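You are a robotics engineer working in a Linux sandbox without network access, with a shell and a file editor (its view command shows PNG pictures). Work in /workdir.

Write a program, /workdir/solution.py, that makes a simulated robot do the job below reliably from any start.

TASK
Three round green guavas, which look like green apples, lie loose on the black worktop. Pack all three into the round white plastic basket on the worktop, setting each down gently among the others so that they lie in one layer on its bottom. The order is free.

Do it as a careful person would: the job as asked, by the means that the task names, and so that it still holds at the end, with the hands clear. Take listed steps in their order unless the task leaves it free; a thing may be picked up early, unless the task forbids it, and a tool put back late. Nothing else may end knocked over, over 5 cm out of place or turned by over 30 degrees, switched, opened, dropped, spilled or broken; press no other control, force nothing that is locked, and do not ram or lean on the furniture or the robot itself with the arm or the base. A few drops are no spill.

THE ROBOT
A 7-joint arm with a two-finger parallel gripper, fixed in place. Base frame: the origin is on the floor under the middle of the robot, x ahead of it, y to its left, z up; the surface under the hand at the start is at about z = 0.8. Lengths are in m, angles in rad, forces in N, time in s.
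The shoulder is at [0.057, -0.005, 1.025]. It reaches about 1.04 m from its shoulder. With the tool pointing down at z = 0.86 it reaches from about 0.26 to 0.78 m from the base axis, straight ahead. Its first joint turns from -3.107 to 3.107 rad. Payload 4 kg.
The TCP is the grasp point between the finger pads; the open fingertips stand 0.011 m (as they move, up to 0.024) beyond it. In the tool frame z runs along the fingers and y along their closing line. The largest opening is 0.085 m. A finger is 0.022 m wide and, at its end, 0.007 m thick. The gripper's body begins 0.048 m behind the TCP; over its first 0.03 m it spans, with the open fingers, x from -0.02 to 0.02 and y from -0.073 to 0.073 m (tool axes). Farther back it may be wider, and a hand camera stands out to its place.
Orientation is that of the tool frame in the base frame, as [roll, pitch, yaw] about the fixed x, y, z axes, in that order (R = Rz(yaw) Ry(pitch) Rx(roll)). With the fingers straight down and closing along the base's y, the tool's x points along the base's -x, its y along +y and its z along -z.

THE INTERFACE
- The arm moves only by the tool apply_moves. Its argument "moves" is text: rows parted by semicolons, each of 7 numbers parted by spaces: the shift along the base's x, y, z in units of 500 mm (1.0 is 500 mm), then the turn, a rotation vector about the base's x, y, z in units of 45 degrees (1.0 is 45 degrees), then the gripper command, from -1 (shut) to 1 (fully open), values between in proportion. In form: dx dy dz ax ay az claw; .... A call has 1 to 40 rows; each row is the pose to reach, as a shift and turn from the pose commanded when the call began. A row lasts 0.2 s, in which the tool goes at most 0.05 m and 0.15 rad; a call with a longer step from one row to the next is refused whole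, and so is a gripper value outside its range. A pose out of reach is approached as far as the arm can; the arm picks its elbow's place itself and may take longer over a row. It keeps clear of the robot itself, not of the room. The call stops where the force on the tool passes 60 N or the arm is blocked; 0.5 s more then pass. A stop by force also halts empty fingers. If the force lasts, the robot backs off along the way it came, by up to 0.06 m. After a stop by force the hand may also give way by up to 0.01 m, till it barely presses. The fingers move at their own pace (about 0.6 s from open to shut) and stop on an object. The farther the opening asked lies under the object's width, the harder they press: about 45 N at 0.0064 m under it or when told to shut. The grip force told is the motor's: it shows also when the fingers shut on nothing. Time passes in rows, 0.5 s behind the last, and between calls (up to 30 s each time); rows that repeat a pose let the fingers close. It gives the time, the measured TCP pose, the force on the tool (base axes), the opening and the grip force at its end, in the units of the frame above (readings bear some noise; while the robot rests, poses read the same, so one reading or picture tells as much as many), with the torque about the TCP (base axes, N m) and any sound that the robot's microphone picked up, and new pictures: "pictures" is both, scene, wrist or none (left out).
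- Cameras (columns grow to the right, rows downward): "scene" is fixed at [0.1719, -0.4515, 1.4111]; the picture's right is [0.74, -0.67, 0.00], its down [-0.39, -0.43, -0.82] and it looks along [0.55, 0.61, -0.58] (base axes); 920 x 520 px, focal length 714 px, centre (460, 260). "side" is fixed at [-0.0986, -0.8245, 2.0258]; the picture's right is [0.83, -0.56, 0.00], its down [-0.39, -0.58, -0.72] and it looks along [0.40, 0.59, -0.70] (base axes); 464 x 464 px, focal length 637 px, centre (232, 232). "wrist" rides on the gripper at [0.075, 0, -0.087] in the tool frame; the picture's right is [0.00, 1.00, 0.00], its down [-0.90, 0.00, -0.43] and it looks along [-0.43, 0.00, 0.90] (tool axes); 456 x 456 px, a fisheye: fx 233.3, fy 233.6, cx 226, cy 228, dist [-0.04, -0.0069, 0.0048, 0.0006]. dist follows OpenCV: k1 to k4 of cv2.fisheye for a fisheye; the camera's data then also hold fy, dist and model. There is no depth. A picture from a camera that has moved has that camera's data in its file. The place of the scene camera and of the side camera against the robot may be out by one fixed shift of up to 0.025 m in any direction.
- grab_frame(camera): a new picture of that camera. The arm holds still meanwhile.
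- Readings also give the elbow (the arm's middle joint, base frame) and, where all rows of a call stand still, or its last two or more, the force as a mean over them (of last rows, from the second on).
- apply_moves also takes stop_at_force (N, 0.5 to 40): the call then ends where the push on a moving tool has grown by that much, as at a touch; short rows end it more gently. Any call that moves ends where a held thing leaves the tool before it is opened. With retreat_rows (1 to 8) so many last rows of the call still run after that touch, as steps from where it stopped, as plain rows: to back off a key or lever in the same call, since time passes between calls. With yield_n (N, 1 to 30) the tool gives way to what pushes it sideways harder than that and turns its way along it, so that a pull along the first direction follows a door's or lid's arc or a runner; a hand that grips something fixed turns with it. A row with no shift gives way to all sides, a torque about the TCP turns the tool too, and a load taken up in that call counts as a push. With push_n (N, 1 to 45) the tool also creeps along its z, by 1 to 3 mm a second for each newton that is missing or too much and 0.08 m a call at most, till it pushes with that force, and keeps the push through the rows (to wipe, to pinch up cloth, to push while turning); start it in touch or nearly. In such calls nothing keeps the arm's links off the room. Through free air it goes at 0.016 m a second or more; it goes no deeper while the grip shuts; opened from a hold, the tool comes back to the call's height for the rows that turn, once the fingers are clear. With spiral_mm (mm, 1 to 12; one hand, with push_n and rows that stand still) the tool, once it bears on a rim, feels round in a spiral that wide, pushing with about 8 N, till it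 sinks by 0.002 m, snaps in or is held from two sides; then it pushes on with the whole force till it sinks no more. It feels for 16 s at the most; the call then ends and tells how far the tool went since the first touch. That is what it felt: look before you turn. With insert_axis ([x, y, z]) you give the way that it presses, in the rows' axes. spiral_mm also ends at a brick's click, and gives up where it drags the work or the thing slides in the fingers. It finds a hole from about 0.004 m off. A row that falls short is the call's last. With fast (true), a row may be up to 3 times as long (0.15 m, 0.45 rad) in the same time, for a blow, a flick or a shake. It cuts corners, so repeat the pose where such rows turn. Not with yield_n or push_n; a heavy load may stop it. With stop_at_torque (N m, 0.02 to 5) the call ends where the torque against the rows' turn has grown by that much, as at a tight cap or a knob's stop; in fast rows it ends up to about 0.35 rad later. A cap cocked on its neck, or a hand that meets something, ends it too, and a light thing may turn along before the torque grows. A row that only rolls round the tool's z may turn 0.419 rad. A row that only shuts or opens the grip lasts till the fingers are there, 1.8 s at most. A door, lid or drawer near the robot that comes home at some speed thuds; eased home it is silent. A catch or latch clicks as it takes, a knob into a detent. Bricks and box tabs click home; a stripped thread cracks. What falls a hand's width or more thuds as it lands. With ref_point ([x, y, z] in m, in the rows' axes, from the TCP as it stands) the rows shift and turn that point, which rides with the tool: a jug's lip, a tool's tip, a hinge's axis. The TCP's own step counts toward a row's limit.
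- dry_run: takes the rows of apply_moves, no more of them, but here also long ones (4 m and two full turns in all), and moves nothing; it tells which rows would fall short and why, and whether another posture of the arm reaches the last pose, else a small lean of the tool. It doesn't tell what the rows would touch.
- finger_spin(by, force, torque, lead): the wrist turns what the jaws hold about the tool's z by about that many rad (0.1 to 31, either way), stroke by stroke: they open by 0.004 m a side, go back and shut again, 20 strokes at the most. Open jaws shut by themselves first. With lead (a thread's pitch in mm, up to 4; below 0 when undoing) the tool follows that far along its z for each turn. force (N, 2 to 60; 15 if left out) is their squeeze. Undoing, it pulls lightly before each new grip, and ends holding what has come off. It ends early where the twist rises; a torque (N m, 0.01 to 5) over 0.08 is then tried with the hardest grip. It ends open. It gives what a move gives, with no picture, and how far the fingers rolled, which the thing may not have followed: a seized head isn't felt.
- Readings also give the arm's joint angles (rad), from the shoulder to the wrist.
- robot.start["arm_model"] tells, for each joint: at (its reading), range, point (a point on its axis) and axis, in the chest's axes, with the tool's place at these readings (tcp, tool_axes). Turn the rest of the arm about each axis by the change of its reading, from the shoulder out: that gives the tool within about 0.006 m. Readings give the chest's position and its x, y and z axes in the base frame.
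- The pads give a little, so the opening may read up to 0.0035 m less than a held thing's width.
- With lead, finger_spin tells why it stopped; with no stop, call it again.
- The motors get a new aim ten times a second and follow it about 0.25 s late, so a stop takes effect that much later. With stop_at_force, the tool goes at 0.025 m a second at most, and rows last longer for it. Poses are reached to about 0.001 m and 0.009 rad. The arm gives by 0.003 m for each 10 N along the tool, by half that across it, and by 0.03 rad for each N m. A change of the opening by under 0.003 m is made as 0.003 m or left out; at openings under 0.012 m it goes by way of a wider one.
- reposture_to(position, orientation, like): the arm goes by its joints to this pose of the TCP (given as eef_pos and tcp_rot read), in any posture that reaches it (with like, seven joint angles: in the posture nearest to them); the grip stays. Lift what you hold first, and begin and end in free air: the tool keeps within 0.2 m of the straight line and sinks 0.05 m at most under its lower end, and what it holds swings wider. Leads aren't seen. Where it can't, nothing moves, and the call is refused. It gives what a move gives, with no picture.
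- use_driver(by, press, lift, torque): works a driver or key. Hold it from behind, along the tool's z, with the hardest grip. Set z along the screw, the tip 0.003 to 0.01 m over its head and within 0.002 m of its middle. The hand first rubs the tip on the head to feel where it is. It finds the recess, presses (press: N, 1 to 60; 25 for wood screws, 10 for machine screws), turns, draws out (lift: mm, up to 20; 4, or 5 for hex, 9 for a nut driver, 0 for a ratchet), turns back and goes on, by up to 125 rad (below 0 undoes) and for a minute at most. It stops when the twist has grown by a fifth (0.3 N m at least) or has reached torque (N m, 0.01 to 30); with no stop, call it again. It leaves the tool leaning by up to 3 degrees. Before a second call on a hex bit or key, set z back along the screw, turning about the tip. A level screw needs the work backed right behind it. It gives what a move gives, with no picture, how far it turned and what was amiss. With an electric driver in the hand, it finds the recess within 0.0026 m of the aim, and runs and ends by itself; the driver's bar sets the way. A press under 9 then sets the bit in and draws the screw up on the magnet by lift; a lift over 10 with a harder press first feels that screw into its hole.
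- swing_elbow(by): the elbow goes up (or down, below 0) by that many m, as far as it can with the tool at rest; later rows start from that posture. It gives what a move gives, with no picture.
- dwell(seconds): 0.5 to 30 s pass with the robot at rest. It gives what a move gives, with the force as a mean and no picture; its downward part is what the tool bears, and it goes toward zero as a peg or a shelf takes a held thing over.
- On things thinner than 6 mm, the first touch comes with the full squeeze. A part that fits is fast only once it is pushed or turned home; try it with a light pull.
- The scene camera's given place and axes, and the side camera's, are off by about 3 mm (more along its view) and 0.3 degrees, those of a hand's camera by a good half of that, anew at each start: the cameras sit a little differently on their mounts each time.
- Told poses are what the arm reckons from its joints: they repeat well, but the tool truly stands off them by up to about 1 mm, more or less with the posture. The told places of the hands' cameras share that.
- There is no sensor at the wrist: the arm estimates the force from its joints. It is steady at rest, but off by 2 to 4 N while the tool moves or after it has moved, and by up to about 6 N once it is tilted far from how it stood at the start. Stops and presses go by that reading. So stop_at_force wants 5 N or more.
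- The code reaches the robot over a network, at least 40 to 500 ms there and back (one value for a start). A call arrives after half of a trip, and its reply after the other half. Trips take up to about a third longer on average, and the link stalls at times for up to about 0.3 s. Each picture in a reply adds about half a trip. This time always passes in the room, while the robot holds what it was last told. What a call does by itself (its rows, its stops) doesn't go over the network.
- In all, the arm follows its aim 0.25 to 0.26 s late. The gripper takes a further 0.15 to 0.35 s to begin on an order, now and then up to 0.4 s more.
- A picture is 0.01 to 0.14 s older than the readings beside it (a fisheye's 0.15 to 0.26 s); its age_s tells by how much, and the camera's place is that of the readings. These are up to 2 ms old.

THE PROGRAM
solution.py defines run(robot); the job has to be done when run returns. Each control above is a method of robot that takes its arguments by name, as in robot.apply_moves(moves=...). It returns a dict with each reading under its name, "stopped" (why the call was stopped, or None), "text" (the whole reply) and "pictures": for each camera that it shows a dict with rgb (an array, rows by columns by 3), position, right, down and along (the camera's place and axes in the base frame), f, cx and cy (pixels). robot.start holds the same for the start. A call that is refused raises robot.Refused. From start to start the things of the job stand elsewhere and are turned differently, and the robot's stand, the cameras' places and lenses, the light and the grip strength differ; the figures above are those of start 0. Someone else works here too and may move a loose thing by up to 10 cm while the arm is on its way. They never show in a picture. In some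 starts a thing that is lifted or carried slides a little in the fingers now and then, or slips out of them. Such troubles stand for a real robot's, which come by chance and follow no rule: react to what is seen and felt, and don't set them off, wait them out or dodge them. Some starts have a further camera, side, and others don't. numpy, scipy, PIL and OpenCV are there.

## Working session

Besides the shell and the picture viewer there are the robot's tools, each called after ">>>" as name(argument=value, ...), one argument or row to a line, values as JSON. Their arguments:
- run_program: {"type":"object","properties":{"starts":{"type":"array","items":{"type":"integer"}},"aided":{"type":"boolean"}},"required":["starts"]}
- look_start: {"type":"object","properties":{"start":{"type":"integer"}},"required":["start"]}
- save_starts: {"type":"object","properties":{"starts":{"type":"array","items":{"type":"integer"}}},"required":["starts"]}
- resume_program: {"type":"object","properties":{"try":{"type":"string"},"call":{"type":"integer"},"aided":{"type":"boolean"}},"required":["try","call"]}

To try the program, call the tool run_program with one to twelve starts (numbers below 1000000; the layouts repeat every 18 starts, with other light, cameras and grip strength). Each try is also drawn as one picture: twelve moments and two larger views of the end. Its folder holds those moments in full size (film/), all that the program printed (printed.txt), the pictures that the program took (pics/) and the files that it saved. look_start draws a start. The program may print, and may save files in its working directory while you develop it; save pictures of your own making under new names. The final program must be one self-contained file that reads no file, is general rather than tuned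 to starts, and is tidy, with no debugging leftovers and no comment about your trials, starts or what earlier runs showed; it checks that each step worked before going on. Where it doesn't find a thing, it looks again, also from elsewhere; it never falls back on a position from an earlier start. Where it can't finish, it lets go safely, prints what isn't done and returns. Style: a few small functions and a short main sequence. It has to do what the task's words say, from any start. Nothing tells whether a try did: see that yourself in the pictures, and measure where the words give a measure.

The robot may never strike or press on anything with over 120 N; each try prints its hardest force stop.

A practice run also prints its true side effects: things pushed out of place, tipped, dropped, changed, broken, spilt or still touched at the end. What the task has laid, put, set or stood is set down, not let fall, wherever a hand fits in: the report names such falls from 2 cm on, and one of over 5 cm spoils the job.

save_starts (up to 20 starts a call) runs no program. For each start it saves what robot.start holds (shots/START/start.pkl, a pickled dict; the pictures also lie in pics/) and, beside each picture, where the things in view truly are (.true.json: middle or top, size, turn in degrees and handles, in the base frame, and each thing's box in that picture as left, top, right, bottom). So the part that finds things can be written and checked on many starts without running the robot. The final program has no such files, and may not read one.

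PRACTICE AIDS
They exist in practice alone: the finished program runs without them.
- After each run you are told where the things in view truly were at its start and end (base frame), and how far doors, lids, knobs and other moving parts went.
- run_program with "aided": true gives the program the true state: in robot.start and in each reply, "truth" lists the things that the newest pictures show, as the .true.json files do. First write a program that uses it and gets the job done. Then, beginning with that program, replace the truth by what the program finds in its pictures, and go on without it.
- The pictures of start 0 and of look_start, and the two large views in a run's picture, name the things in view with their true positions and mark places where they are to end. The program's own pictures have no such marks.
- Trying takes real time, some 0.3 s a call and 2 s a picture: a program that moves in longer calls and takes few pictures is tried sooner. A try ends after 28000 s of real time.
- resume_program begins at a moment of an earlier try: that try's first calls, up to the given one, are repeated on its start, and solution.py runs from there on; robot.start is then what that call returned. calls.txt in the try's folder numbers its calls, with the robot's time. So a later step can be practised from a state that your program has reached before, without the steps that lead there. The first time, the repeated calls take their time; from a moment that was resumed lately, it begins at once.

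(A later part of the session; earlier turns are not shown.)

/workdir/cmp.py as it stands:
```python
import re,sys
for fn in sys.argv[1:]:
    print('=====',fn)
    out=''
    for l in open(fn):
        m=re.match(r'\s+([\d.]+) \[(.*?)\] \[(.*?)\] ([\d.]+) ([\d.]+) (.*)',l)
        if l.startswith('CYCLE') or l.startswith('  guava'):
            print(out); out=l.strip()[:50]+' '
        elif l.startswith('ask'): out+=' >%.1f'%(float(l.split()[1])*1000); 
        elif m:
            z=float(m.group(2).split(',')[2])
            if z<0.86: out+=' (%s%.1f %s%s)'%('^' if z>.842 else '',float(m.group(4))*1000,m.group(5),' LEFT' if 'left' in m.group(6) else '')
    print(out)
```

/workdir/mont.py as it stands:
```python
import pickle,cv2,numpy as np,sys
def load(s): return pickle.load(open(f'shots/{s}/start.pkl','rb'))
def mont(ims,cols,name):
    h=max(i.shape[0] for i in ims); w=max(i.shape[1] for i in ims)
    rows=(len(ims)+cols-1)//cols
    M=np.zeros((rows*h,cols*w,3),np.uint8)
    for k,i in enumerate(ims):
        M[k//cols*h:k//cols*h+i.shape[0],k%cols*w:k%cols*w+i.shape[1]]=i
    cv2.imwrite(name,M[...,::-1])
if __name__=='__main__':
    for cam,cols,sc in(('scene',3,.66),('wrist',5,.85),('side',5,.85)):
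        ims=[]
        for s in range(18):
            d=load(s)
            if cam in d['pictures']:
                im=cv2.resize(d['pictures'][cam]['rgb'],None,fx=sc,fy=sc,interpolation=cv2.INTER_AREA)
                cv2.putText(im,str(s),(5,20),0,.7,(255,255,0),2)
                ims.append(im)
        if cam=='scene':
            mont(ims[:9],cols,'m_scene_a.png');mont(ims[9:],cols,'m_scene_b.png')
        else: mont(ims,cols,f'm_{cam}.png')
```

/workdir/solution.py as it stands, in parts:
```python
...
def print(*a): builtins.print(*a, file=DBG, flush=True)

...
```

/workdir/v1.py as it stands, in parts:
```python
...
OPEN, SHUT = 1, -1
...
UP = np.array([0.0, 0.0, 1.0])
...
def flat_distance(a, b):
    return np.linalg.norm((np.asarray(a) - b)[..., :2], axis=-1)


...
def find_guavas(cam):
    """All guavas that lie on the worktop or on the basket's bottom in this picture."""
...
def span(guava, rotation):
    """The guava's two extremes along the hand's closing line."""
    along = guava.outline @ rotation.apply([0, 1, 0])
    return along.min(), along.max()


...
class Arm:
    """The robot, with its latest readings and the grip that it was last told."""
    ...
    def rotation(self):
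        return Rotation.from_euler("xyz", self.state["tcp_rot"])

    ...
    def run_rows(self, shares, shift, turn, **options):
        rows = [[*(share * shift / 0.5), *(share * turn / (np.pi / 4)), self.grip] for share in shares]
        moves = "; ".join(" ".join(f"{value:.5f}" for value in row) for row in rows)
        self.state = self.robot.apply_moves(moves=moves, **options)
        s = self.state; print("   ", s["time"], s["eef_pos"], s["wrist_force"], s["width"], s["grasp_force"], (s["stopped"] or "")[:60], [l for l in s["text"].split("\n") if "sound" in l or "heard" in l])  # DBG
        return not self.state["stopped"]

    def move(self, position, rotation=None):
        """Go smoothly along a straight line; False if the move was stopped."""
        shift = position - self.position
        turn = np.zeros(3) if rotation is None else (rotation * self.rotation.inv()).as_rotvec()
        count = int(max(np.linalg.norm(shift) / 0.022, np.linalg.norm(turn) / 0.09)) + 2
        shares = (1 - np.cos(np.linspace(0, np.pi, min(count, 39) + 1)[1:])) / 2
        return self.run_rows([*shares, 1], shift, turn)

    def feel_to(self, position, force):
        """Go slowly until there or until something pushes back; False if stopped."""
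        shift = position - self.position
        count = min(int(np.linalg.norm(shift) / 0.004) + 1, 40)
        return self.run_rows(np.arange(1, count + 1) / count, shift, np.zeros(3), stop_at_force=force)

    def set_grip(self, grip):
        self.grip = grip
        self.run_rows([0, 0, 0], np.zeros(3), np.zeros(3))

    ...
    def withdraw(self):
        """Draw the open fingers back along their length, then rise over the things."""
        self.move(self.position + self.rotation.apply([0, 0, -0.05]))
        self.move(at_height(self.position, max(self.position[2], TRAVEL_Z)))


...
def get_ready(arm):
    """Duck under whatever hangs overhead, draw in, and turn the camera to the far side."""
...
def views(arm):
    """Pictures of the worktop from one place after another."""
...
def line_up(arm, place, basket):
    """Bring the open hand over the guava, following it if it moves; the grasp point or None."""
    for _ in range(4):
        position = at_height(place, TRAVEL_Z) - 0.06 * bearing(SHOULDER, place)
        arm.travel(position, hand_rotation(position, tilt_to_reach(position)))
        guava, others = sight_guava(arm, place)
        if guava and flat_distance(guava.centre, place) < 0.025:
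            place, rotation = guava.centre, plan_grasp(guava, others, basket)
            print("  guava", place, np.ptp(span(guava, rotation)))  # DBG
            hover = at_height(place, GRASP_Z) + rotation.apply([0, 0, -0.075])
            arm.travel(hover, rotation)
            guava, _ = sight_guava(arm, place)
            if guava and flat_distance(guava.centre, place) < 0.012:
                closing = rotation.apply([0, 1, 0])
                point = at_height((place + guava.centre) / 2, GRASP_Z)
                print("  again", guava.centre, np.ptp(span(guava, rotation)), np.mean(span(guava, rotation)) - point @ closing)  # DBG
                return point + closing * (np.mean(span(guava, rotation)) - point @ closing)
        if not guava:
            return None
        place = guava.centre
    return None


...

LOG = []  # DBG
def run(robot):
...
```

>>> run_program(
  starts=[0,7],
  aided=true,
)

```text
start 0: the program ran to its end; ended at 145 s after 117 calls; force stops 0; side effects: none; picture: runs/008_start0/film.png
truly, at the start (base frame, m): guava middle [0.663, -0.178, 0.835], turned -71.0 degrees; guava basket top [0.841, 0.071, 0.804], turned -135.0 degrees; guava middle [0.632, -0.006, 0.833], turned -124.0 degrees; guava middle [0.464, 0.199, 0.835], turned -84.0 degrees; second ring key middle [0.491, 0.272, 0.806], slid to -0.0 (shut 0.0, open 0.002); plastic basket middle [0.841, 0.071, 0.83], turned -135.0 degrees; bag of dried onions middle [0.587, 0.124, 1.46], turned -135.0 degrees; pepper jar lid middle [0.936, -0.118, 0.944], turned -100.0 degrees; plastic bowl middle [0.813, -0.247, 0.827], turned -135.0 degrees; hob plus key middle [0.407, 0.357, 0.806], slid to -0.0 (shut 0.0, open 0.002); bag of greens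 middle [0.795, 0.345, 0.893]; pepper jar middle [0.936, -0.118, 0.874], turned -100.0 degrees
truly, at the end (base frame, m): guava middle [0.664, -0.177, 0.835], turned -70.0 degrees; guava basket top [0.841, 0.071, 0.804], turned -135.0 degrees; guava middle [0.632, -0.01, 0.833], turned -130.0 degrees; guava middle [0.466, 0.199, 0.835], turned -84.0 degrees; second ring key middle [0.491, 0.272, 0.806], slid to -0.0 (shut 0.0, open 0.002); hob plus key middle [0.407, 0.357, 0.806], slid to -0.0 (shut 0.0, open 0.002); hob power key middle [0.364, 0.4, 0.806], slid to -0.0 (shut 0.0, open 0.002); hob minus key middle [0.322, 0.442, 0.806], slid to -0.0 (shut 0.0, open 0.002); bag of greens middle [0.795, 0.345, 0.893]; plastic basket middle [0.841, 0.071, 0.83], turned -135.0 degrees; first ring key middle [0.237, 0.527, 0.806], slid to -0.0 (shut 0.0, open 0.002); kettle switch middle [0.391, 0.638, 0.844], turned to 0.0 degrees (shut 0.0, open 14.0)
truly, parts that move: second ring key slides from 0 (shut) to 2 (open) mm: -0 at the start, -0 to -0 on the way, -0 at the end; hob plus key slides from 0 (shut) to 2 (open) mm: -0 at the start, -0 to -0 on the way, -0 at the end; hob power key slides from 0 (shut) to 2 (open) mm: -0 at the start, -0 to -0 on the way, -0 at the end; flask carrying handle turns from -130 (shut) to 0 (open) degrees: 0 at the start, 0 to 0 on the way, 0 at the end; hob minus key slides from 0 (shut) to 2 (open) mm: -0 at the start, -0 to -0 on the way, -0 at the end; first ring key slides from 0 (shut) to 2 (open) mm: -0 at the start, -0 to -0 on the way, -0 at the end; kettle switch turns from 0 (shut) to 14 (open) degrees: 0 at the start, 0 to 0 on the way, 0 at the end

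start 7: the program ran to its end; ended at 161 s after 117 calls; force stops 0; side effects: none; picture: runs/008_start7/film.png
truly, at the start (base frame, m): guava middle [0.582, -0.09, 0.835], turned 142.0 degrees; guava basket top [0.735, 0.035, 0.804], turned -135.0 degrees; guava middle [0.523, -0.178, 0.833], turned 70.0 degrees; guava middle [0.308, 0.168, 0.835], turned -98.0 degrees; second ring key middle [0.385, 0.237, 0.806], slid to -0.0 (shut 0.0, open 0.002); bag of dried onions middle [0.481, 0.088, 1.46], turned -135.0 degrees; hob plus key middle [0.3, 0.322, 0.806], slid to -0.0 (shut 0.0, open 0.002); hob power key middle [0.258, 0.364, 0.806], slid to -0.0 (shut 0.0, open 0.002); plastic basket middle [0.735, 0.035, 0.83], turned -135.0 degrees; bag of greens middle [0.689, 0.31, 0.893]
truly, at the end (base frame, m): guava middle [0.583, -0.09, 0.835], turned 142.0 degrees; guava basket top [0.735, 0.035, 0.804], turned -135.0 degrees; guava middle [0.523, -0.177, 0.833], turned 67.0 degrees; guava middle [0.307, 0.169, 0.835], turned -98.0 degrees; second ring key middle [0.385, 0.237, 0.806], slid to -0.0 (shut 0.0, open 0.002); hob plus key middle [0.3, 0.322, 0.806], slid to -0.0 (shut 0.0, open 0.002); hob power key middle [0.258, 0.364, 0.806], slid to -0.0 (shut 0.0, open 0.002); bag of greens middle [0.689, 0.31, 0.893]; kettle switch middle [0.285, 0.603, 0.844], turned to 0.0 degrees (shut 0.0, open 14.0)
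truly, parts that move: second ring key slides from 0 (shut) to 2 (open) mm: -0 at the start, -0 to -0 on the way, -0 at the end; hob plus key slides from 0 (shut) to 2 (open) mm: -0 at the start, -0 to -0 on the way, -0 at the end; hob power key slides from 0 (shut) to 2 (open) mm: -0 at the start, -0 to -0 on the way, -0 at the end; hob minus key slides from 0 (shut) to 2 (open) mm: -0 at the start, -0 to -0 on the way, -0 at the end; flask carrying handle turns from -130 (shut) to 0 (open) degrees: 0 at the start, 0 to 0 on the way, 0 at the end; first ring key slides from 0 (shut) to 2 (open) mm: -0 at the start, -0 to -0 on the way, -0 at the end; kettle switch turns from 0 (shut) to 14 (open) degrees: 0 at the start, 0 to 0 on the way, 0 at the end
```

```bash
cd /workdir && python cmp.py runs/008_start*/dbg.txt; sed -n 20,50p runs/008_start0/calls.txt | cut -c1-120
```

```text
===== runs/008_start0/dbg.txt

guava [ 0.6634 -0.1766  0.836 ] 0.0770035381339124  (85.3 0.1)
CYCLE  >74.8 (75.2 0.1) (75.2 0.1) (75.2 0.1) >71.6 (72.4 0.7) (72.4 0.9) (72.4 1.1) >68.4 (68.4 7.7) (68.4 7.6) (68.4 7.8) (^68.4 7.4) (^68.4 6.9) (^68.4 7.2) (^68.4 6.7) (68.8 7.9) (85.3 0.0)
guava [ 0.664  -0.1758  0.836 ] 0.0765365407524408 
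guava [ 0.6317 -0.0056  0.836 ] 0.0734115989397448  (85.3 0.1)
CYCLE  >74.8 (75.2 0.1) (75.2 0.2) (75.2 0.4) >71.6 (72.1 0.1) (72.1 0.9) (72.1 0.2) >68.4 (68.4 0.9 LEFT) (68.4 0.1 LEFT) (68.4 0.2) >65.2 (64.3 4.0) (64.3 4.3) (64.3 3.2) (^65.2 0.1 LEFT) (^66.4 0.1) (^66.4 0.1) (^66.4 0.1) (66.4 0.1) (85.3 0.1)
guava [ 0.6321 -0.0089  0.836 ] 0.0692373818636064 
guava [0.4654 0.1997 0.836 ] 0.07545561799963862  (85.3 0.1)
CYCLE  >74.8 (75.2 0.1) (75.2 0.3) (75.2 0.4) >71.6 (72.4 0.0) (72.4 0.0) (72.4 0.3) >68.4 (69.2 5.9) (69.2 6.7) (69.2 6.3) (^69.2 5.0) (^69.2 5.6) (^69.2 5.4) (^69.2 5.2) (69.2 6.4) (85.3 0.0)
guava [0.4671 0.2009 0.836 ] 0.07551214172386334 
===== runs/008_start7/dbg.txt

guava [ 0.5235 -0.1777  0.836 ] 0.0740992584744260  (85.2 0.1)
CYCLE  >74.8 (75.2 0.1) (75.2 0.1) (75.2 0.2) >71.6 (72.4 0.0) (72.4 0.0) (72.4 0.0) >68.4 (69.2 2.7) (69.2 2.3) (69.2 2.3) >65.2 (66.0 9.5) (66.8 3.8) (66.8 3.6) (^66.0 2.3) (^66.0 2.1) (^66.0 2.1) (^66.0 2.4) (66.4 2.4 LEFT) (85.2 0.0)
guava [ 0.5242 -0.1768  0.836 ] 0.0733468380838435 
guava [ 0.5827 -0.0916  0.836 ] 0.0762369057879929  (85.2 0.1)
CYCLE  >74.8 (75.2 0.6) (75.2 0.4) (75.2 1.1) >71.6 (72.0 3.0) (72.0 2.9) (72.0 2.5) >68.4 (69.6 8.6) (70.4 6.2) (70.4 5.8) (^70.4 6.1) (^70.4 5.6) (^70.4 5.8) (^70.4 6.0) (70.8 6.6) (85.2 0.2)
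guava [ 0.5833 -0.0918  0.836 ] 0.0762116453189616 
guava [0.3085 0.169  0.836 ] 0.07779678360383602  (85.2 0.0)
CYCLE  >74.8 (75.2 1.0) (75.2 0.4) (75.2 0.1) >71.6 (68.4 15.2) (72.8 2.9 LEFT) (72.4 2.4) >68.4 (70.0 2.3) (70.0 7.0) (70.0 7.3) (^70.4 5.0) (^70.4 5.7) (^70.4 5.8) (^70.4 5.8) (70.4 6.7) (84.8 0.1)
guava [0.3072 0.1706 0.836 ] 0.07653178740209987 
20 40.8 s apply_moves
21 41.6 s apply_moves
22 43.0 s apply_moves
23 43.2 s grab_frame
24 43.5 s grab_frame
25 43.8 s grab_frame
26 44.0 s grab_frame
27 44.3 s grab_frame
28 44.6 s grab_frame
29 45.6 s apply_moves
30 46.4 s apply_moves
31 47.7 s apply_moves
32 48.6 s apply_moves
33 49.4 s apply_moves
34 50.3 s apply_moves
35 51.5 s apply_moves
36 53.6 s apply_moves
37 55.3 s apply_moves
38 56.8 s apply_moves
39 58.4 s apply_moves
40 58.6 s grab_frame
41 60.4 s apply_moves
42 60.5 s grab_frame
43 63.5 s apply_moves
44 63.7 s grab_frame
45 65.5 s apply_moves
46 65.6 s grab_frame
47 67.0 s apply_moves
48 71.1 s apply_moves
49 72.4 s apply_moves
50 73.3 s apply_moves
```

```bash
cd /workdir && cut -c1-120 runs/008_start0/dbg.txt | sed -n 32,62p; python - <<'E'
import pickle,numpy as np,cv2
from mont import mont
L=pickle.load(open('runs/008_start0/log.pkl','rb'))
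print([(i,s['time'],s['width']) for i,(s,c) in enumerate(L)])
ims=[c['rgb'][150:456] for s,c in L if 72<s['time']<90 and s['width']<0.08]
mont(ims[:12],3,'z.png')
E
```

```text
    53.6 [0.662, -0.176, 0.8369] [1.8, 1.0, 3.8] 0.0853 0.0  []
    55.3 [0.6622, -0.1751, 0.8839] [-1.1, 0.0, 1.1] 0.0853 0.1  []
    56.8 [0.662, -0.1756, 0.9246] [0.1, 0.2, -0.5] 0.0853 0.1  []
    58.4 [0.6056, -0.1577, 0.9253] [1.8, 0.5, 0.6] 0.0853 0.1  []
  guava [ 0.664  -0.1758  0.836 ] 0.07653654075244085
    60.4 [0.6638, -0.1755, 0.9087] [-1.7, -0.6, 2.7] 0.0853 0.0  []
  again [ 0.6609 -0.174   0.836 ] 0.07859687486526135 0.0006261593593134274
    63.5 [0.5712, -0.0052, 0.9252] [1.5, -1.1, 1.3] 0.0853 0.0  []
  guava [ 0.6317 -0.0056  0.836 ] 0.07341159893974483
    65.5 [0.6317, -0.0059, 0.9093] [-0.7, -0.2, 2.3] 0.0853 0.1  []
  again [ 0.6335 -0.0043  0.836 ] 0.07331381740053862 0.0010842087347539275
    67.0 [0.6329, -0.006, 0.8983] [-0.3, -0.5, 3.6] 0.0853 0.1  []
    71.1 [0.6322, -0.006, 0.8339] [-0.2, 0.0, 3.1] 0.0853 0.1  []
CYCLE
ask 0.0748
    72.4 [0.632, -0.0061, 0.8349] [-1.3, 0.8, 2.9] 0.0752 0.1  []
    73.3 [0.632, -0.0061, 0.8349] [-1.3, 0.8, 2.9] 0.0752 0.2  []
    74.2 [0.632, -0.0061, 0.8349] [-1.3, 0.8, 2.8] 0.0752 0.4  []
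ask 0.0716
    75.6 [0.6322, -0.0061, 0.8361] [-1.8, 1.9, 2.3] 0.0721 0.1  []
    76.4 [0.6322, -0.0061, 0.836] [-1.6, 1.9, 2.3] 0.0721 0.9  []
    77.3 [0.6321, -0.0061, 0.836] [-1.7, 1.8, 2.2] 0.0721 0.2  []
ask 0.0684
    79.4 [0.632, -0.0065, 0.8366] [-0.3, -0.7, 2.2] 0.0684 0.9 stopped in row 1: the held thing left the tool; the comma
    81.6 [0.6319, -0.0066, 0.8368] [-0.3, -0.6, 2.3] 0.0684 0.1 stopped in row 1: the held thing left the tool; the comm
    82.5 [0.6319, -0.0066, 0.8368] [-0.3, -0.1, 1.8] 0.0684 0.2  []
ask 0.0652
    83.9 [0.6321, -0.0064, 0.8379] [-0.2, -0.3, 1.1] 0.0643 4.0  []
    86.2 [0.632, -0.0065, 0.8379] [0.0, 0.4, 1.2] 0.0643 4.3  []
    87.1 [0.632, -0.0065, 0.8379] [0.1, 0.3, 1.2] 0.0643 3.2  []
    88.2 [0.6316, -0.0072, 0.8496] [-0.4, 0.1, 0.4] 0.0652 0.1 stopped in row 3: the held thing left the tool; the comma
[(0, 16.9, 0.0853), (1, 20.9, 0.0853), (2, 24.9, 0.0853), (3, 27.7, 0.0853), (4, 29.6, 0.0853), (5, 43.0, 0.0684), (6, 43.0, 0.0684), (7, 43.0, 0.0684), (8, 43.0, 0.0684), (9, 43.0, 0.0684), (10, 43.0, 0.0684), (11, 58.4, 0.0853), (12, 60.4, 0.0853), (13, 63.5, 0.0853), (14, 65.5, 0.0853), (15, 79.4, 0.0684), (16, 79.4, 0.0684), (17, 79.4, 0.0684), (18, 79.4, 0.0684), (19, 79.4, 0.0684), (20, 79.4, 0.0684), (21, 83.9, 0.0643), (22, 83.9, 0.0643), (23, 83.9, 0.0643), (24, 83.9, 0.0643), (25, 83.9, 0.0643), (26, 83.9, 0.0643), (27, 98.8, 0.0853), (28, 101.4, 0.0853), (29, 105.5, 0.0853), (30, 109.7, 0.0853), (31, 122.9, 0.0692), (32, 122.9, 0.0692), (33, 122.9, 0.0692), (34, 122.9, 0.0692), (35, 122.9, 0.0692), (36, 122.9, 0.0692), (37, 140.5, 0.0853), (38, 144.7, 0.0853)]
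```

View /workdir/z.png

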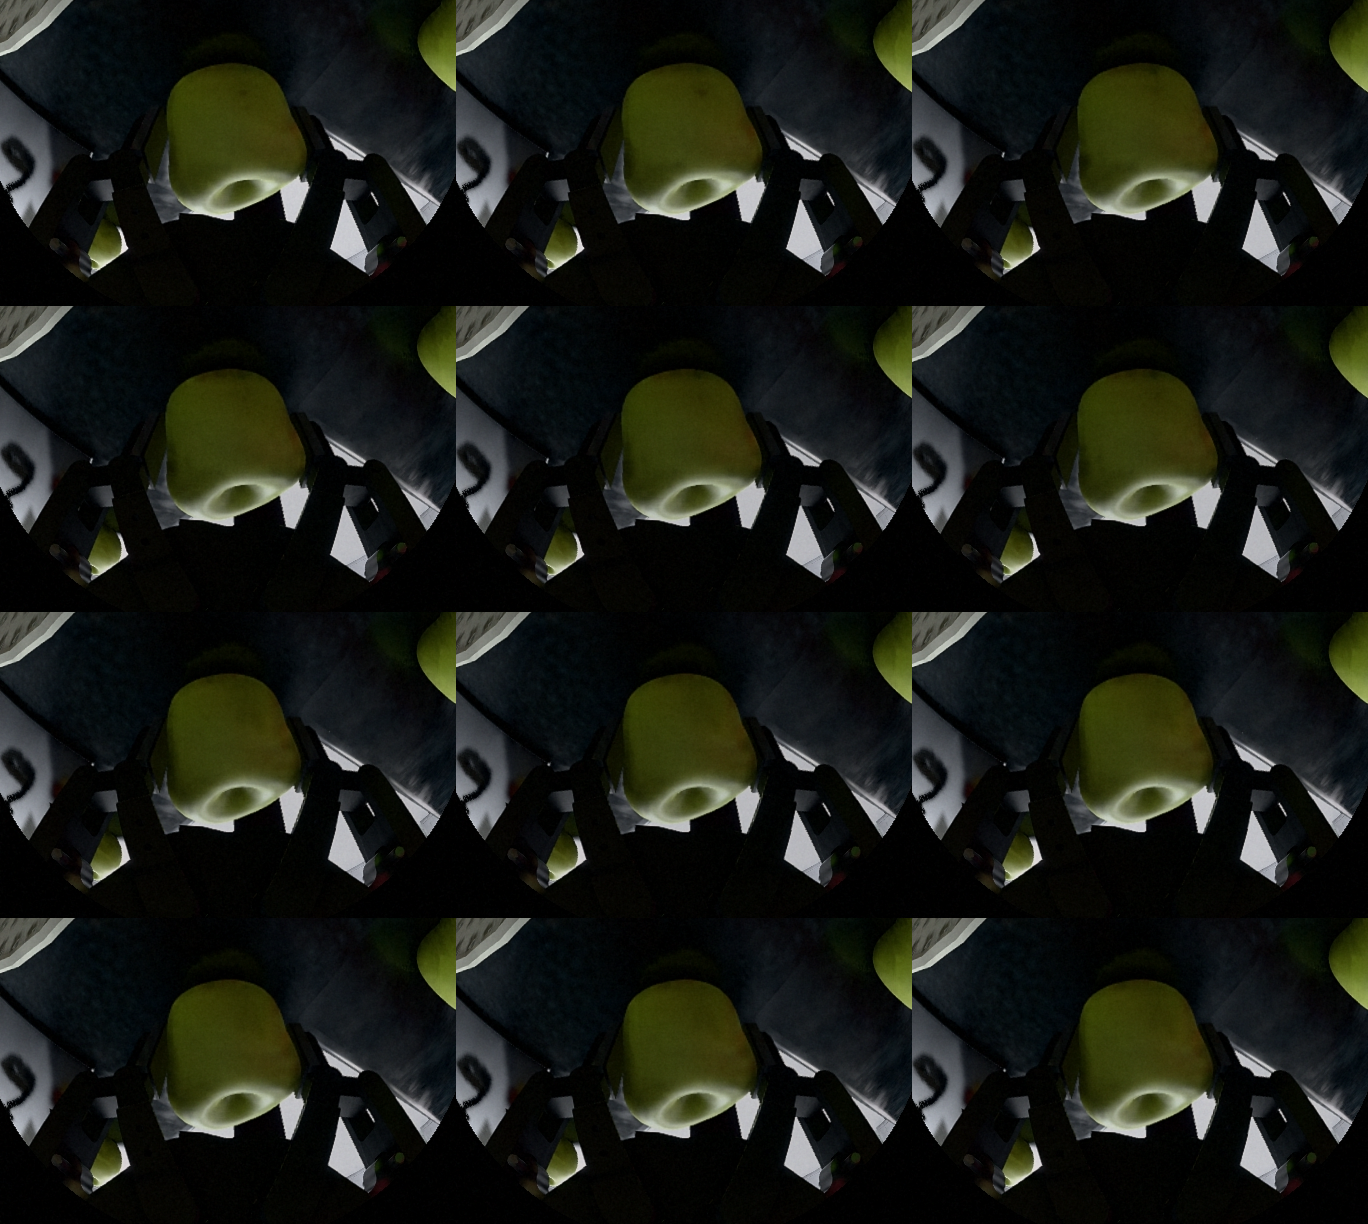

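```bash
cd /workdir && cat > exp_tail.py <<'E'


import builtins
DBG = open("dbg.txt", "w")
def print(*a): builtins.print(*a, file=DBG, flush=True)

def run(robot):
    np.set_printoptions(precision=4, suppress=True)
    arm = Arm(robot)
    get_ready(arm)
    basket = np.array([2.0, 0, 0.86])
    places = []
    for cam in views(arm):
        places += [g.centre for g in find_guavas(cam) if all(flat_distance(g.centre, k) > 0.06 for k in places)]
        if len(places) >= 3: break
    places.sort(key=lambda p: p[1])
    for k, place in enumerate(places):
        point = line_up(arm, place, basket)
        if point is None: continue
        width = SPAN[-1]
        arm.move(point + arm.rotation.apply([0, 0, -0.065]))
        arm.feel_to(point, force=6)
        mode = (k + int(robot.start["eef_pos"][0] * 1e4)) % 3
        for cycle in range(3):
            print("CYCLE", cycle, "mode", mode)
            if mode == 0:
                print("ask", width - 0.008); arm.set_grip((width - 0.008) / 0.0425 - 1)
            elif mode == 1:
                print("ask", width - 0.011); arm.set_grip((width - 0.011) / 0.0425 - 1)
            else:
                print("ask", width - 0.003); arm.set_grip((width - 0.003) / 0.0425 - 1)
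                print("ask", width - 0.0095); arm.set_grip((width - 0.0095) / 0.0425 - 1)
            arm.run_rows([0], np.zeros(3), np.zeros(3))
            arm.move(arm.position + 0.015 * UP)
            arm.move(arm.position + [0.04, 0, 0])
            arm.move(point + 0.015 * UP)
            arm.move(point)
            arm.set_grip(OPEN)
        arm.withdraw()
        line_up(arm, place, basket)
    import pickle; pickle.dump(LOG, open("log.pkl", "wb"))
E
python - <<'E'
s=open('v1.py').read()
s=s.replace('''            hover = at''','''            SPAN.append(np.ptp(span(guava, rotation)))
            hover = at''').replace('LOG = []  # DBG','LOG = []; SPAN = []')
open('v1x.py','w').write(s)
open('solution.py','w').write(s+open('exp_tail.py').read())
E
```

```text
(no output)
```

>>> run_program(
  starts=[0,7,3,21,22],
  aided=true,
)

```text
start 0: the program ran to its end; ended at 182 s after 109 calls; force stops 0; side effects: none; picture: runs/009_start0/film.png
truly, at the start (base frame, m): guava middle [0.663, -0.178, 0.835], turned -71.0 degrees; guava basket top [0.841, 0.071, 0.804], turned -135.0 degrees; guava middle [0.632, -0.006, 0.833], turned -124.0 degrees; guava middle [0.464, 0.199, 0.835], turned -84.0 degrees; second ring key middle [0.491, 0.272, 0.806], slid to -0.0 (shut 0.0, open 0.002); plastic basket middle [0.841, 0.071, 0.83], turned -135.0 degrees; bag of dried onions middle [0.587, 0.124, 1.46], turned -135.0 degrees; pepper jar lid middle [0.936, -0.118, 0.944], turned -100.0 degrees; plastic bowl middle [0.813, -0.247, 0.827], turned -135.0 degrees; hob plus key middle [0.407, 0.357, 0.806], slid to -0.0 (shut 0.0, open 0.002); bag of greens middle [0.795, 0.345, 0.893]; pepper jar middle [0.936, -0.118, 0.874],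 turned -100.0 degrees
truly, at the end (base frame, m): guava middle [0.663, -0.176, 0.835], turned -70.0 degrees; guava basket top [0.841, 0.071, 0.804], turned -135.0 degrees; guava middle [0.616, -0.004, 0.833], turned -149.0 degrees; guava middle [0.465, 0.199, 0.835], turned -84.0 degrees; second ring key middle [0.491, 0.272, 0.806], slid to -0.0 (shut 0.0, open 0.002); hob plus key middle [0.407, 0.357, 0.806], slid to -0.0 (shut 0.0, open 0.002); hob power key middle [0.364, 0.4, 0.806], slid to -0.0 (shut 0.0, open 0.002); hob minus key middle [0.322, 0.442, 0.806], slid to -0.0 (shut 0.0, open 0.002); bag of greens middle [0.795, 0.345, 0.893]; plastic basket middle [0.841, 0.071, 0.83], turned -135.0 degrees; first ring key middle [0.237, 0.527, 0.806], slid to -0.0 (shut 0.0, open 0.002); kettle switch middle [0.391, 0.638, 0.844], turned to 0.0 degrees (shut 0.0, open 14.0)
truly, parts that move: second ring key slides from 0 (shut) to 2 (open) mm: -0 at the start, -0 to -0 on the way, -0 at the end; hob plus key slides from 0 (shut) to 2 (open) mm: -0 at the start, -0 to -0 on the way, -0 at the end; hob power key slides from 0 (shut) to 2 (open) mm: -0 at the start, -0 to -0 on the way, -0 at the end; flask carrying handle turns from -130 (shut) to 0 (open) degrees: 0 at the start, 0 to 0 on the way, 0 at the end; hob minus key slides from 0 (shut) to 2 (open) mm: -0 at the start, -0 to -0 on the way, -0 at the end; first ring key slides from 0 (shut) to 2 (open) mm: -0 at the start, -0 to -0 on the way, -0 at the end; kettle switch turns from 0 (shut) to 14 (open) degrees: 0 at the start, 0 to 0 on the way, 0 at the end

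start 7: the program ran to its end; ended at 179 s after 107 calls; force stops 0; side effects: none; picture: runs/009_start7/film.png
truly, at the start (base frame, m): guava middle [0.582, -0.09, 0.835], turned 142.0 degrees; guava basket top [0.735, 0.035, 0.804], turned -135.0 degrees; guava middle [0.523, -0.178, 0.833], turned 70.0 degrees; guava middle [0.308, 0.168, 0.835], turned -98.0 degrees; second ring key middle [0.385, 0.237, 0.806], slid to -0.0 (shut 0.0, open 0.002); bag of dried onions middle [0.481, 0.088, 1.46], turned -135.0 degrees; hob plus key middle [0.3, 0.322, 0.806], slid to -0.0 (shut 0.0, open 0.002); hob power key middle [0.258, 0.364, 0.806], slid to -0.0 (shut 0.0, open 0.002); plastic basket middle [0.735, 0.035, 0.83], turned -135.0 degrees; bag of greens middle [0.689, 0.31, 0.893]
truly, at the end (base frame, m): guava middle [0.584, -0.091, 0.835], turned 142.0 degrees; guava basket top [0.735, 0.035, 0.804], turned -135.0 degrees; guava middle [0.522, -0.175, 0.833], turned 66.0 degrees; guava middle [0.307, 0.169, 0.835], turned -99.0 degrees; second ring key middle [0.385, 0.237, 0.806], slid to -0.0 (shut 0.0, open 0.002); hob plus key middle [0.3, 0.322, 0.806], slid to -0.0 (shut 0.0, open 0.002); hob power key middle [0.258, 0.364, 0.806], slid to -0.0 (shut 0.0, open 0.002); hob minus key middle [0.216, 0.407, 0.806], slid to -0.0 (shut 0.0, open 0.002); first ring key middle [0.131, 0.491, 0.806], slid to -0.0 (shut 0.0, open 0.002); bag of greens middle [0.689, 0.31, 0.893]; kettle switch middle [0.285, 0.603, 0.844], turned to 0.0 degrees (shut 0.0, open 14.0)
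truly, parts that move: second ring key slides from 0 (shut) to 2 (open) mm: -0 at the start, -0 to -0 on the way, -0 at the end; hob plus key slides from 0 (shut) to 2 (open) mm: -0 at the start, -0 to -0 on the way, -0 at the end; hob power key slides from 0 (shut) to 2 (open) mm: -0 at the start, -0 to -0 on the way, -0 at the end; hob minus key slides from 0 (shut) to 2 (open) mm: -0 at the start, -0 to -0 on the way, -0 at the end; flask carrying handle turns from -130 (shut) to 0 (open) degrees: 0 at the start, 0 to 0 on the way, 0 at the end; first ring key slides from 0 (shut) to 2 (open) mm: -0 at the start, -0 to -0 on the way, -0 at the end; kettle switch turns from 0 (shut) to 14 (open) degrees: 0 at the start, 0 to 0 on the way, 0 at the end

start 3: the program ran to its end; ended at 174 s after 109 calls; force stops 0; side effects: guava broken; picture: runs/009_start3/film.png
truly, at the start (base frame, m): guava middle [0.561, -0.162, 0.835], turned -93.0 degrees; guava basket top [0.771, 0.071, 0.804], turned -135.0 degrees; guava middle [0.526, 0.023, 0.833], turned -110.0 degrees; guava middle [0.28, 0.318, 0.835], turned -148.0 degrees; hob plus key middle [0.336, 0.357, 0.806], slid to -0.0 (shut 0.0, open 0.002); hob power key middle [0.293, 0.4, 0.806], slid to -0.0 (shut 0.0, open 0.002); hob minus key middle [0.251, 0.442, 0.806], slid to -0.0 (shut 0.0, open 0.002); second ring key middle [0.421, 0.272, 0.806], slid to -0.0 (shut 0.0, open 0.002); first ring key middle [0.166, 0.527, 0.806], slid to -0.0 (shut 0.0, open 0.002); kettle switch middle [0.32, 0.638, 0.844], turned to 0.0 degrees (shut 0.0, open 14.0); glass kettle middle [0.329, 0.715, 0.929], turned -97.0 degrees; bag of greens middle [0.724, 0.345, 0.893]; kettle base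 middle [0.334, 0.748, 0.817], turned -97.0 degrees
truly, at the end (base frame, m): guava middle [0.576, -0.159, 0.83], turned -83.0 degrees; guava basket top [0.771, 0.071, 0.804], turned -135.0 degrees; guava middle [0.522, 0.024, 0.833], turned -127.0 degrees; guava middle [0.274, 0.321, 0.835], turned -156.0 degrees; hob plus key middle [0.336, 0.357, 0.806], slid to -0.0 (shut 0.0, open 0.002); hob power key middle [0.293, 0.4, 0.806], slid to -0.0 (shut 0.0, open 0.002); hob minus key middle [0.251, 0.442, 0.806], slid to -0.0 (shut 0.0, open 0.002); second ring key middle [0.421, 0.272, 0.806], slid to -0.0 (shut 0.0, open 0.002); kettle switch middle [0.32, 0.638, 0.844], turned to 0.0 degrees (shut 0.0, open 14.0); glass kettle middle [0.329, 0.715, 0.929], turned -97.0 degrees; kettle base middle [0.334, 0.748, 0.817], turned -97.0 degrees
truly, parts that move: hob plus key slides from 0 (shut) to 2 (open) mm: -0 at the start, -0 to -0 on the way, -0 at the end; hob power key slides from 0 (shut) to 2 (open) mm: -0 at the start, -0 to -0 on the way, -0 at the end; hob minus key slides from 0 (shut) to 2 (open) mm: -0 at the start, -0 to -0 on the way, -0 at the end; second ring key slides from 0 (shut) to 2 (open) mm: -0 at the start, -0 to -0 on the way, -0 at the end; first ring key slides from 0 (shut) to 2 (open) mm: -0 at the start, -0 to -0 on the way, -0 at the end; kettle switch turns from 0 (shut) to 14 (open) degrees: 0 at the start, 0 to 0 on the way, 0 at the end; flask carrying handle turns from -130 (shut) to 0 (open) degrees: 0 at the start, 0 to 0 on the way, 0 at the end

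start 21: the program ran to its end; ended at 193 s after 109 calls; force stops 0; side effects: none; picture: runs/009_start21/film.png
truly, at the start (base frame, m): guava middle [0.56, -0.162, 0.835], turned -93.0 degrees; guava basket top [0.771, 0.071, 0.804], turned -135.0 degrees; guava middle [0.526, 0.023, 0.833], turned -110.0 degrees; guava middle [0.28, 0.318, 0.835], turned -148.0 degrees; second ring key middle [0.421, 0.272, 0.806], slid to -0.0 (shut 0.0, open 0.002); plastic basket middle [0.771, 0.071, 0.83], turned -135.0 degrees; bag of dried onions middle [0.516, 0.124, 1.46], turned -135.0 degrees; plastic bowl middle [0.742, -0.247, 0.827], turned -135.0 degrees; pepper jar lid middle [0.865, -0.118, 0.944], turned -100.0 degrees; hob plus key middle [0.336, 0.357, 0.806], slid to -0.0 (shut 0.0, open 0.002); flask carrying handle middle [0.756, -0.346, 1.027], turned to 0.0 degrees (shut -130.0, open 0.0); pepper jar middle [0.865, -0.118, 0.874], turned -100.0 degrees
truly, at the end (base frame, m): guava middle [0.561, -0.161, 0.835], turned -93.0 degrees; guava basket top [0.771, 0.071, 0.804], turned -135.0 degrees; guava middle [0.526, 0.024, 0.833], turned -109.0 degrees; guava middle [0.28, 0.319, 0.835], turned -149.0 degrees; hob plus key middle [0.336, 0.357, 0.806], slid to -0.0 (shut 0.0, open 0.002); hob power key middle [0.293, 0.4, 0.806], slid to -0.0 (shut 0.0, open 0.002); hob minus key middle [0.251, 0.442, 0.806], slid to -0.0 (shut 0.0, open 0.002); second ring key middle [0.421, 0.272, 0.806], slid to -0.0 (shut 0.0, open 0.002); first ring key middle [0.166, 0.527, 0.806], slid to -0.0 (shut 0.0, open 0.002); kettle switch middle [0.32, 0.638, 0.844], turned to 0.0 degrees (shut 0.0, open 14.0); glass kettle middle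 [0.33, 0.714, 0.929], turned -97.0 degrees; kettle base middle [0.334, 0.748, 0.817], turned -97.0 degrees; bag of greens middle [0.724, 0.345, 0.893]; kettle lid middle [0.334, 0.743, 1.039], turned to -0.0 degrees (shut 0.0, open 82.0)
truly, parts that move: second ring key slides from 0 (shut) to 2 (open) mm: -0 at the start, -0 to -0 on the way, -0 at the end; hob plus key slides from 0 (shut) to 2 (open) mm: -0 at the start, -0 to -0 on the way, -0 at the end; flask carrying handle turns from -130 (shut) to 0 (open) degrees: 0 at the start, 0 to 0 on the way, 0 at the end; hob power key slides from 0 (shut) to 2 (open) mm: -0 at the start, -0 to -0 on the way, -0 at the end; hob minus key slides from 0 (shut) to 2 (open) mm: -0 at the start, -0 to -0 on the way, -0 at the end; first ring key slides from 0 (shut) to 2 (open) mm: -0 at the start, -0 to -0 on the way, -0 at the end; kettle switch turns from 0 (shut) to 14 (open) degrees: 0 at the start, 0 to 0 on the way, 0 at the end; kettle lid turns from 0 (shut) to 82 (open) degrees: -0 at the start, -0 to -0 on the way, -0 at the end

start 22: the program ran to its end; ended at 176 s after 107 calls; force stops 0; side effects: guava broken; guava was dropped, not set down; guava was let fall 74 cm into its place; picture: runs/009_start22/film.png
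truly, at the start (base frame, m): guava middle [0.526, -0.194, 0.835], turned -139.0 degrees; guava basket top [0.735, 0.035, 0.804], turned -135.0 degrees; guava middle [0.439, 0.06, 0.833], turned -141.0 degrees; guava middle [0.287, 0.181, 0.835], turned 100.0 degrees; plastic basket middle [0.735, 0.035, 0.83], turned -135.0 degrees; plastic bowl middle [0.707, -0.283, 0.827], turned -135.0 degrees; pepper jar lid middle [0.829, -0.153, 0.944], turned -100.0 degrees; pepper jar middle [0.829, -0.153, 0.874], turned -100.0 degrees; flask carrying handle middle [0.721, -0.381, 1.027], turned to 0.0 degrees (shut -130.0, open 0.0); salt jar lid middle [0.902, -0.071, 0.944], turned -60.0 degrees; salt jar middle [0.902, -0.071, 0.874], turned -60.0 degrees; vacuum flask middle [0.782, -0.395, 0.972], turned -120.0 degrees; second ring key middle [0.385, 0.237, 0.806], slid to -0.0 (shut 0.0, open 0.002); chopping board stand middle [0.907, -0.25, 0.897], turned -135.0 degrees; sugar jar lid middle [0.877, 0.149, 0.944], turned -85.0 degrees; chopping board middle [0.941, -0.254, 0.96], turned -135.0 degrees
truly, at the end (base frame, m): guava middle [0.528, -0.195, 0.835], turned -138.0 degrees; guava basket top [0.735, 0.035, 0.804], turned -135.0 degrees; guava middle [0.438, 0.06, 0.833], turned -140.0 degrees; guava middle [0.215, 0.051, 0.08], turned -173.0 degrees; second ring key middle [0.385, 0.237, 0.806], slid to -0.0 (shut 0.0, open 0.002); hob plus key middle [0.3, 0.322, 0.806], slid to -0.0 (shut 0.0, open 0.002); hob power key middle [0.258, 0.364, 0.806], slid to -0.0 (shut 0.0, open 0.002); hob minus key middle [0.216, 0.407, 0.806], slid to -0.0 (shut 0.0, open 0.002); first ring key middle [0.131, 0.491, 0.806], slid to -0.0 (shut 0.0, open 0.002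)
truly, parts that move: flask carrying handle turns from -130 (shut) to 0 (open) degrees: 0 at the start, 0 to 0 on the way, 0 at the end; second ring key slides from 0 (shut) to 2 (open) mm: -0 at the start, -0 to -0 on the way, -0 at the end; hob plus key slides from 0 (shut) to 2 (open) mm: -0 at the start, -0 to -0 on the way, -0 at the end; kettle switch turns from 0 (shut) to 14 (open) degrees: 0 at the start, 0 to 0 on the way, 0 at the end; hob power key slides from 0 (shut) to 2 (open) mm: -0 at the start, -0 to -0 on the way, -0 at the end; hob minus key slides from 0 (shut) to 2 (open) mm: -0 at the start, -0 to -0 on the way, -0 at the end; first ring key slides from 0 (shut) to 2 (open) mm: -0 at the start, -0 to -0 on the way, -0 at the end
```

```bash
cd /workdir && sed -i 's/\[:50\]/.replace("0.836 ]","")[:38]/' cmp.py && python cmp.py runs/009_start*/dbg.txt
```

```text
===== runs/009_start0/dbg.txt

guava [ 0.6634 -0.1766   0.07685461140  (85.3 0.0)
CYCLE 0 mode 2  >73.9 (74.4 0.2) >67.4 (69.2 6.6) (69.2 6.4) (^68.8 5.6) (^68.8 5.5) (^68.8 5.8) (68.8 6.1) (85.3 0.0)
CYCLE 1 mode 2  >73.9 (74.4 0.0) >67.4 (69.2 5.8) (69.2 6.4) (^68.8 5.4) (^68.8 5.7) (^68.8 5.2) (69.2 5.9) (85.3 0.0)
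CYCLE 2 mode 2  >73.9 (74.4 0.0) >67.4 (69.2 6.6) (69.2 5.9) (^68.8 5.3) (^68.8 5.2) (^68.8 5.3) (69.2 5.7) (85.3 0.1)
guava [ 0.6635 -0.1753   0.07701468181 
guava [ 0.6319 -0.0053   0.07360862016  (85.3 0.1)
CYCLE 0 mode 0  >65.6 (66.4 4.9) (66.4 4.5) (^65.2 0.7 LEFT) (^65.2 0.8) (^65.6 0.5) (65.6 1.1) (85.3 0.1)
CYCLE 1 mode 0  >65.6 (66.4 0.7) (66.4 0.5) (^66.4 0.1) (^66.4 0.0) (^66.4 0.5) (66.4 1.0) (85.3 0.1)
CYCLE 2 mode 0  >65.6 (66.4 1.0) (66.4 0.9) (^66.4 0.2) (^66.4 0.0) (^66.4 0.2) (66.4 0.8) (85.3 0.0)
guava [ 0.6171 -0.003    0.07385848034 
guava [0.4654 0.1999  0.07599057478139  (85.3 0.0)
CYCLE 0 mode 1  >65.0 (67.7 13.4) (67.7 13.4) (^67.2 12.1) (^67.2 13.0) (^67.2 12.6) (67.7 13.6) (85.3 0.0)
CYCLE 1 mode 1  >65.0 (68.0 11.7) (68.0 12.1) (^67.7 10.8) (^67.7 11.0) (^67.7 11.1) (68.0 11.6) (85.3 0.1)
CYCLE 2 mode 1  >65.0 (67.7 11.8) (67.7 12.0) (^67.7 10.7) (^67.7 11.4) (^67.7 10.9) (68.0 12.0) (84.8 0.1)
guava [0.4659 0.2007  0.07557257567937 
===== runs/009_start21/dbg.txt

guava [ 0.5623 -0.1613   0.07536754767  (85.1 0.1)
CYCLE 0 mode 2  >72.4 (72.3 1.1) >65.9 (68.8 8.7) (68.8 8.7) (^68.8 7.8) (^68.8 8.4) (^68.8 8.9) (68.8 8.2) (85.1 0.0)
CYCLE 1 mode 2  >72.4 (72.3 0.9) >65.9 (68.8 9.4) (68.8 9.1) (^68.8 7.8) (^68.8 7.7) (^68.8 8.4) (68.8 8.6) (85.1 0.0)
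CYCLE 2 mode 2  >72.4 (72.3 1.0) >65.9 (68.8 9.1) (68.8 8.9) (^68.8 8.3) (^68.8 8.2) (^68.8 8.3) (68.8 8.8) (85.1 0.0)
guava [ 0.5622 -0.1611   0.07537411095 
guava [0.5262 0.0224  0.07117245205535  (85.1 0.0)
CYCLE 0 mode 0  >63.2 (67.5 16.4) (67.5 16.6) (^67.2 15.5) (^67.2 15.3) (^67.2 15.3) (67.5 15.8) (85.1 0.1)
CYCLE 1 mode 0  >63.2 (67.5 15.5) (67.5 16.0) (^67.5 14.9) (^67.5 14.7) (^67.5 14.5) (67.5 15.4) (85.1 0.1)
CYCLE 2 mode 0  >63.2 (67.5 15.1) (67.5 15.4) (^67.5 14.5) (^67.5 14.9) (^67.5 15.2) (67.5 15.7) (85.1 0.1)
guava [0.5246 0.023   0.07379856250107 
guava [0.2828 0.3178  0.07454079098675  (85.1 0.0)
CYCLE 0 mode 1  >63.5 (68.5 15.5) (68.5 15.4) (^67.5 13.5) (^67.5 13.4) (^67.5 13.7) (67.8 13.6) (85.1 0.0)
CYCLE 1 mode 1  >63.5 (67.5 15.1) (67.5 14.8) (^67.2 13.5) (^67.2 13.2) (^67.2 13.5) (67.5 14.4) (85.1 0.0)
CYCLE 2 mode 1  >63.5 (67.5 13.5) (67.5 13.1) (^67.5 11.9) (^67.5 12.1) (^67.5 12.4) (67.8 14.5) (84.8 0.0)
guava [0.282  0.3185  0.07338356261334 
===== runs/009_start22/dbg.txt

guava [ 0.5285 -0.1932   0.07513606186  (85.1 0.1)
CYCLE 0 mode 1  >64.1 (67.3 17.5) (67.3 17.5) (^67.3 12.7) (^67.3 12.7) (^67.3 13.1) (67.7 13.4) (85.1 0.1)
CYCLE 1 mode 1  >64.1 (67.3 14.5) (67.3 14.8) (^67.3 13.6) (^67.3 13.4) (^67.3 13.2) (67.3 14.7) (85.1 0.0)
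CYCLE 2 mode 1  >64.1 (67.3 14.5) (67.3 14.3) (^67.3 13.6) (^67.3 13.5) (^67.3 13.5) (67.7 14.9) (85.1 0.1)
guava [ 0.5311 -0.1942   0.07481848472 
guava [0.4401 0.0619  0.07320665754015  (85.1 0.0)
CYCLE 0 mode 2  >70.2 (71.0 3.6) >63.7 (65.9 11.0) (65.9 12.1) (^65.9 10.0) (^65.9 10.5) (^65.9 10.5) (65.9 10.9) (85.1 0.2)
CYCLE 1 mode 2  >70.2 (70.3 0.6) >63.7 (65.9 11.1) (65.9 11.0) (^65.9 10.2) (^65.9 9.7) (^65.9 10.1) (65.9 11.5) (85.1 0.0)
CYCLE 2 mode 2  >70.2 (70.3 0.4) >63.7 (65.9 9.8) (65.9 9.9) (^65.9 9.2) (^65.9 9.5) (^65.9 9.1) (65.9 10.0) (85.1 0.0)
guava [0.4392 0.0625  0.06972054695138 
guava [0.2872 0.1812  0.07586956467675  (85.1 0.1)
CYCLE 0 mode 0  >67.9 (68.4 0.0 LEFT) (68.4 0.0) (^68.4 0.2) (^68.4 0.3) (^68.4 0.8) (68.8 1.0) (85.1 0.1)
CYCLE 1 mode 0  >67.9 (68.4 0.6) (68.4 0.6) (^68.4 0.2) (^68.4 0.2) (^68.4 0.3) (68.4 0.1) (85.1 0.1)
CYCLE 2 mode 0  >67.9 (68.4 0.0) (68.4 0.1) (^68.4 0.0) (^68.4 0.1) (^68.4 0.0) (68.4 0.2) (85.1 0.1)
===== runs/009_start3/dbg.txt

guava [ 0.5598 -0.1563   0.07623913522  (85.2 0.1)
CYCLE 0 mode 2  >73.2 (73.6 1.0) >66.7 (69.2 11.3) (69.2 11.5) (^69.2 10.7) (^69.2 10.6) (^69.2 10.4) (69.2 10.3) (85.2 0.1)
CYCLE 1 mode 2  >73.2 (73.6 1.0) >66.7 (69.2 9.9) (69.2 9.1) (^69.2 8.8) (^69.2 9.0) (^69.2 9.0) (69.2 9.5) (85.2 0.0)
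CYCLE 2 mode 2  >73.2 (73.6 0.5) >66.7 (76.8 0.0 LEFT) (67.2 0.7) (^67.2 0.3) (^67.7 0.1) (^67.7 0.6) (67.7 2.1) (85.2 0.1)
guava [ 0.5751 -0.1581   0.07305148148 
guava [0.5248 0.0246  0.07637484927327  (85.2 0.0)
CYCLE 0 mode 0  >68.4 (69.2 3.1) (69.2 1.9) (^68.3 0.1 LEFT) (^68.3 0.0) (^68.3 0.7) (68.3 0.3) (85.2 0.2)
CYCLE 1 mode 0  >68.4 (68.3 0.2) (68.3 0.2) (^68.3 0.1) (^68.3 0.0) (^68.3 0.0) (68.3 0.1) (85.2 0.0)
CYCLE 2 mode 0  >68.4 (68.3 0.0) (68.3 0.1) (^68.3 0.0) (^68.3 0.1) (^68.3 0.7) (68.3 0.7) (85.2 0.1)
guava [0.5217 0.0265  0.07623210187609 
guava [0.2793 0.3188  0.07744266881912  (85.2 0.1)
CYCLE 0 mode 1  >66.4 (68.9 9.7) (68.9 9.7) (^68.3 7.7) (^68.3 8.0) (^68.3 7.9) (68.3 8.7) (84.8 0.0)
CYCLE 1 mode 1  >66.4 (68.9 8.9) (68.9 8.7) (^68.0 5.3) (^68.0 5.7) (^68.0 5.7) (68.3 8.2) (85.2 0.0)
CYCLE 2 mode 1  >66.4 (68.3 7.1) (68.3 7.3) (^68.3 5.5) (^68.3 6.2) (^68.3 6.6) (68.9 7.7) (85.2 0.1)
guava [0.2733 0.3221  0.07827415653737 
===== runs/009_start7/dbg.txt

guava [ 0.5236 -0.1778   0.07461150969  (85.2 0.0)
CYCLE 0 mode 1  >63.6 (66.0 7.3) (66.0 6.5) (^65.2 6.0) (^65.2 6.1) (^65.2 6.3) (65.2 6.0) (85.2 0.0)
CYCLE 1 mode 1  >63.6 (66.8 0.1 LEFT) (64.4 4.0) (^64.4 3.8) (^64.4 3.9) (^64.4 4.1) (64.4 3.5) (85.2 0.0)
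CYCLE 2 mode 1  >63.6 (66.4 5.3 LEFT) (64.8 2.3) (^64.8 1.8) (^64.8 2.5) (^64.8 2.8) (64.8 2.2) (85.2 0.0)
guava [ 0.5228 -0.1759   0.07282460915 
guava [ 0.5829 -0.0918   0.07553960971  (85.2 0.1)
CYCLE 0 mode 2  >72.5 (73.2 2.3) >66.0 (69.6 9.7) (69.6 9.8) (^69.2 9.4) (^69.2 10.1) (^69.2 10.1) (69.6 9.8) (85.2 0.0)
CYCLE 1 mode 2  >72.5 (73.2 1.2) >66.0 (69.6 10.4) (69.6 10.8) (^69.2 10.6) (^69.2 10.1) (^69.2 10.2) (69.2 10.8) (85.2 0.0)
CYCLE 2 mode 2  >72.5 (73.2 2.1) >66.0 (69.6 10.6) (69.6 10.1) (^69.2 10.3) (^69.2 10.0) (^69.2 9.3) (69.6 10.1) (85.2 0.1)
guava [ 0.5841 -0.0932   0.07634755636 
guava [0.3078 0.1692  0.07743898772941  (85.2 0.0)
CYCLE 0 mode 0  >69.4 (71.2 3.8) (71.2 4.1) (^70.8 3.3) (^70.8 3.8) (^70.8 3.5) (71.2 4.1) (85.2 0.1)
CYCLE 1 mode 0  >69.4 (70.8 4.0) (71.2 4.2) (^70.8 3.9) (^70.8 3.6) (^70.8 3.8) (70.8 3.7) (85.2 0.1)
CYCLE 2 mode 0  >69.4 (71.2 3.8) (71.2 4.2) (^70.8 3.8) (^70.8 3.7) (^70.8 2.8) (70.8 3.4) (85.2 0.0)
guava [0.3069 0.1705  0.07766272571276 
```

```bash
cd /workdir && python - <<'E'
t=open('exp_tail.py').read()
a=t.index('        for cycle in range(3):'); b=t.index('        arm.withdraw()')
t=t[:a]+'''        depth = (0.0125, 0.0145, 0.017)[mode]
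        for cycle in range(4):
            print("CYCLE", cycle, "d", depth)
            if cycle % 2 == k % 2:
                print("ask", width - 0.002); arm.set_grip((width - 0.002) / 0.0425 - 1)
            print("ask", width - depth); arm.set_grip((width - depth) / 0.0425 - 1)
            arm.move(arm.position + 0.012 * UP)
            if cycle == 0:
                robot.dwell(seconds=20)
                arm.run_rows([0], np.zeros(3), np.zeros(3))
            arm.move(point)
            arm.set_grip(OPEN)
'''+t[b:]
open('solution.py','w').write(open('v1x.py').read()+t)
E
```

```text
(no output)
```

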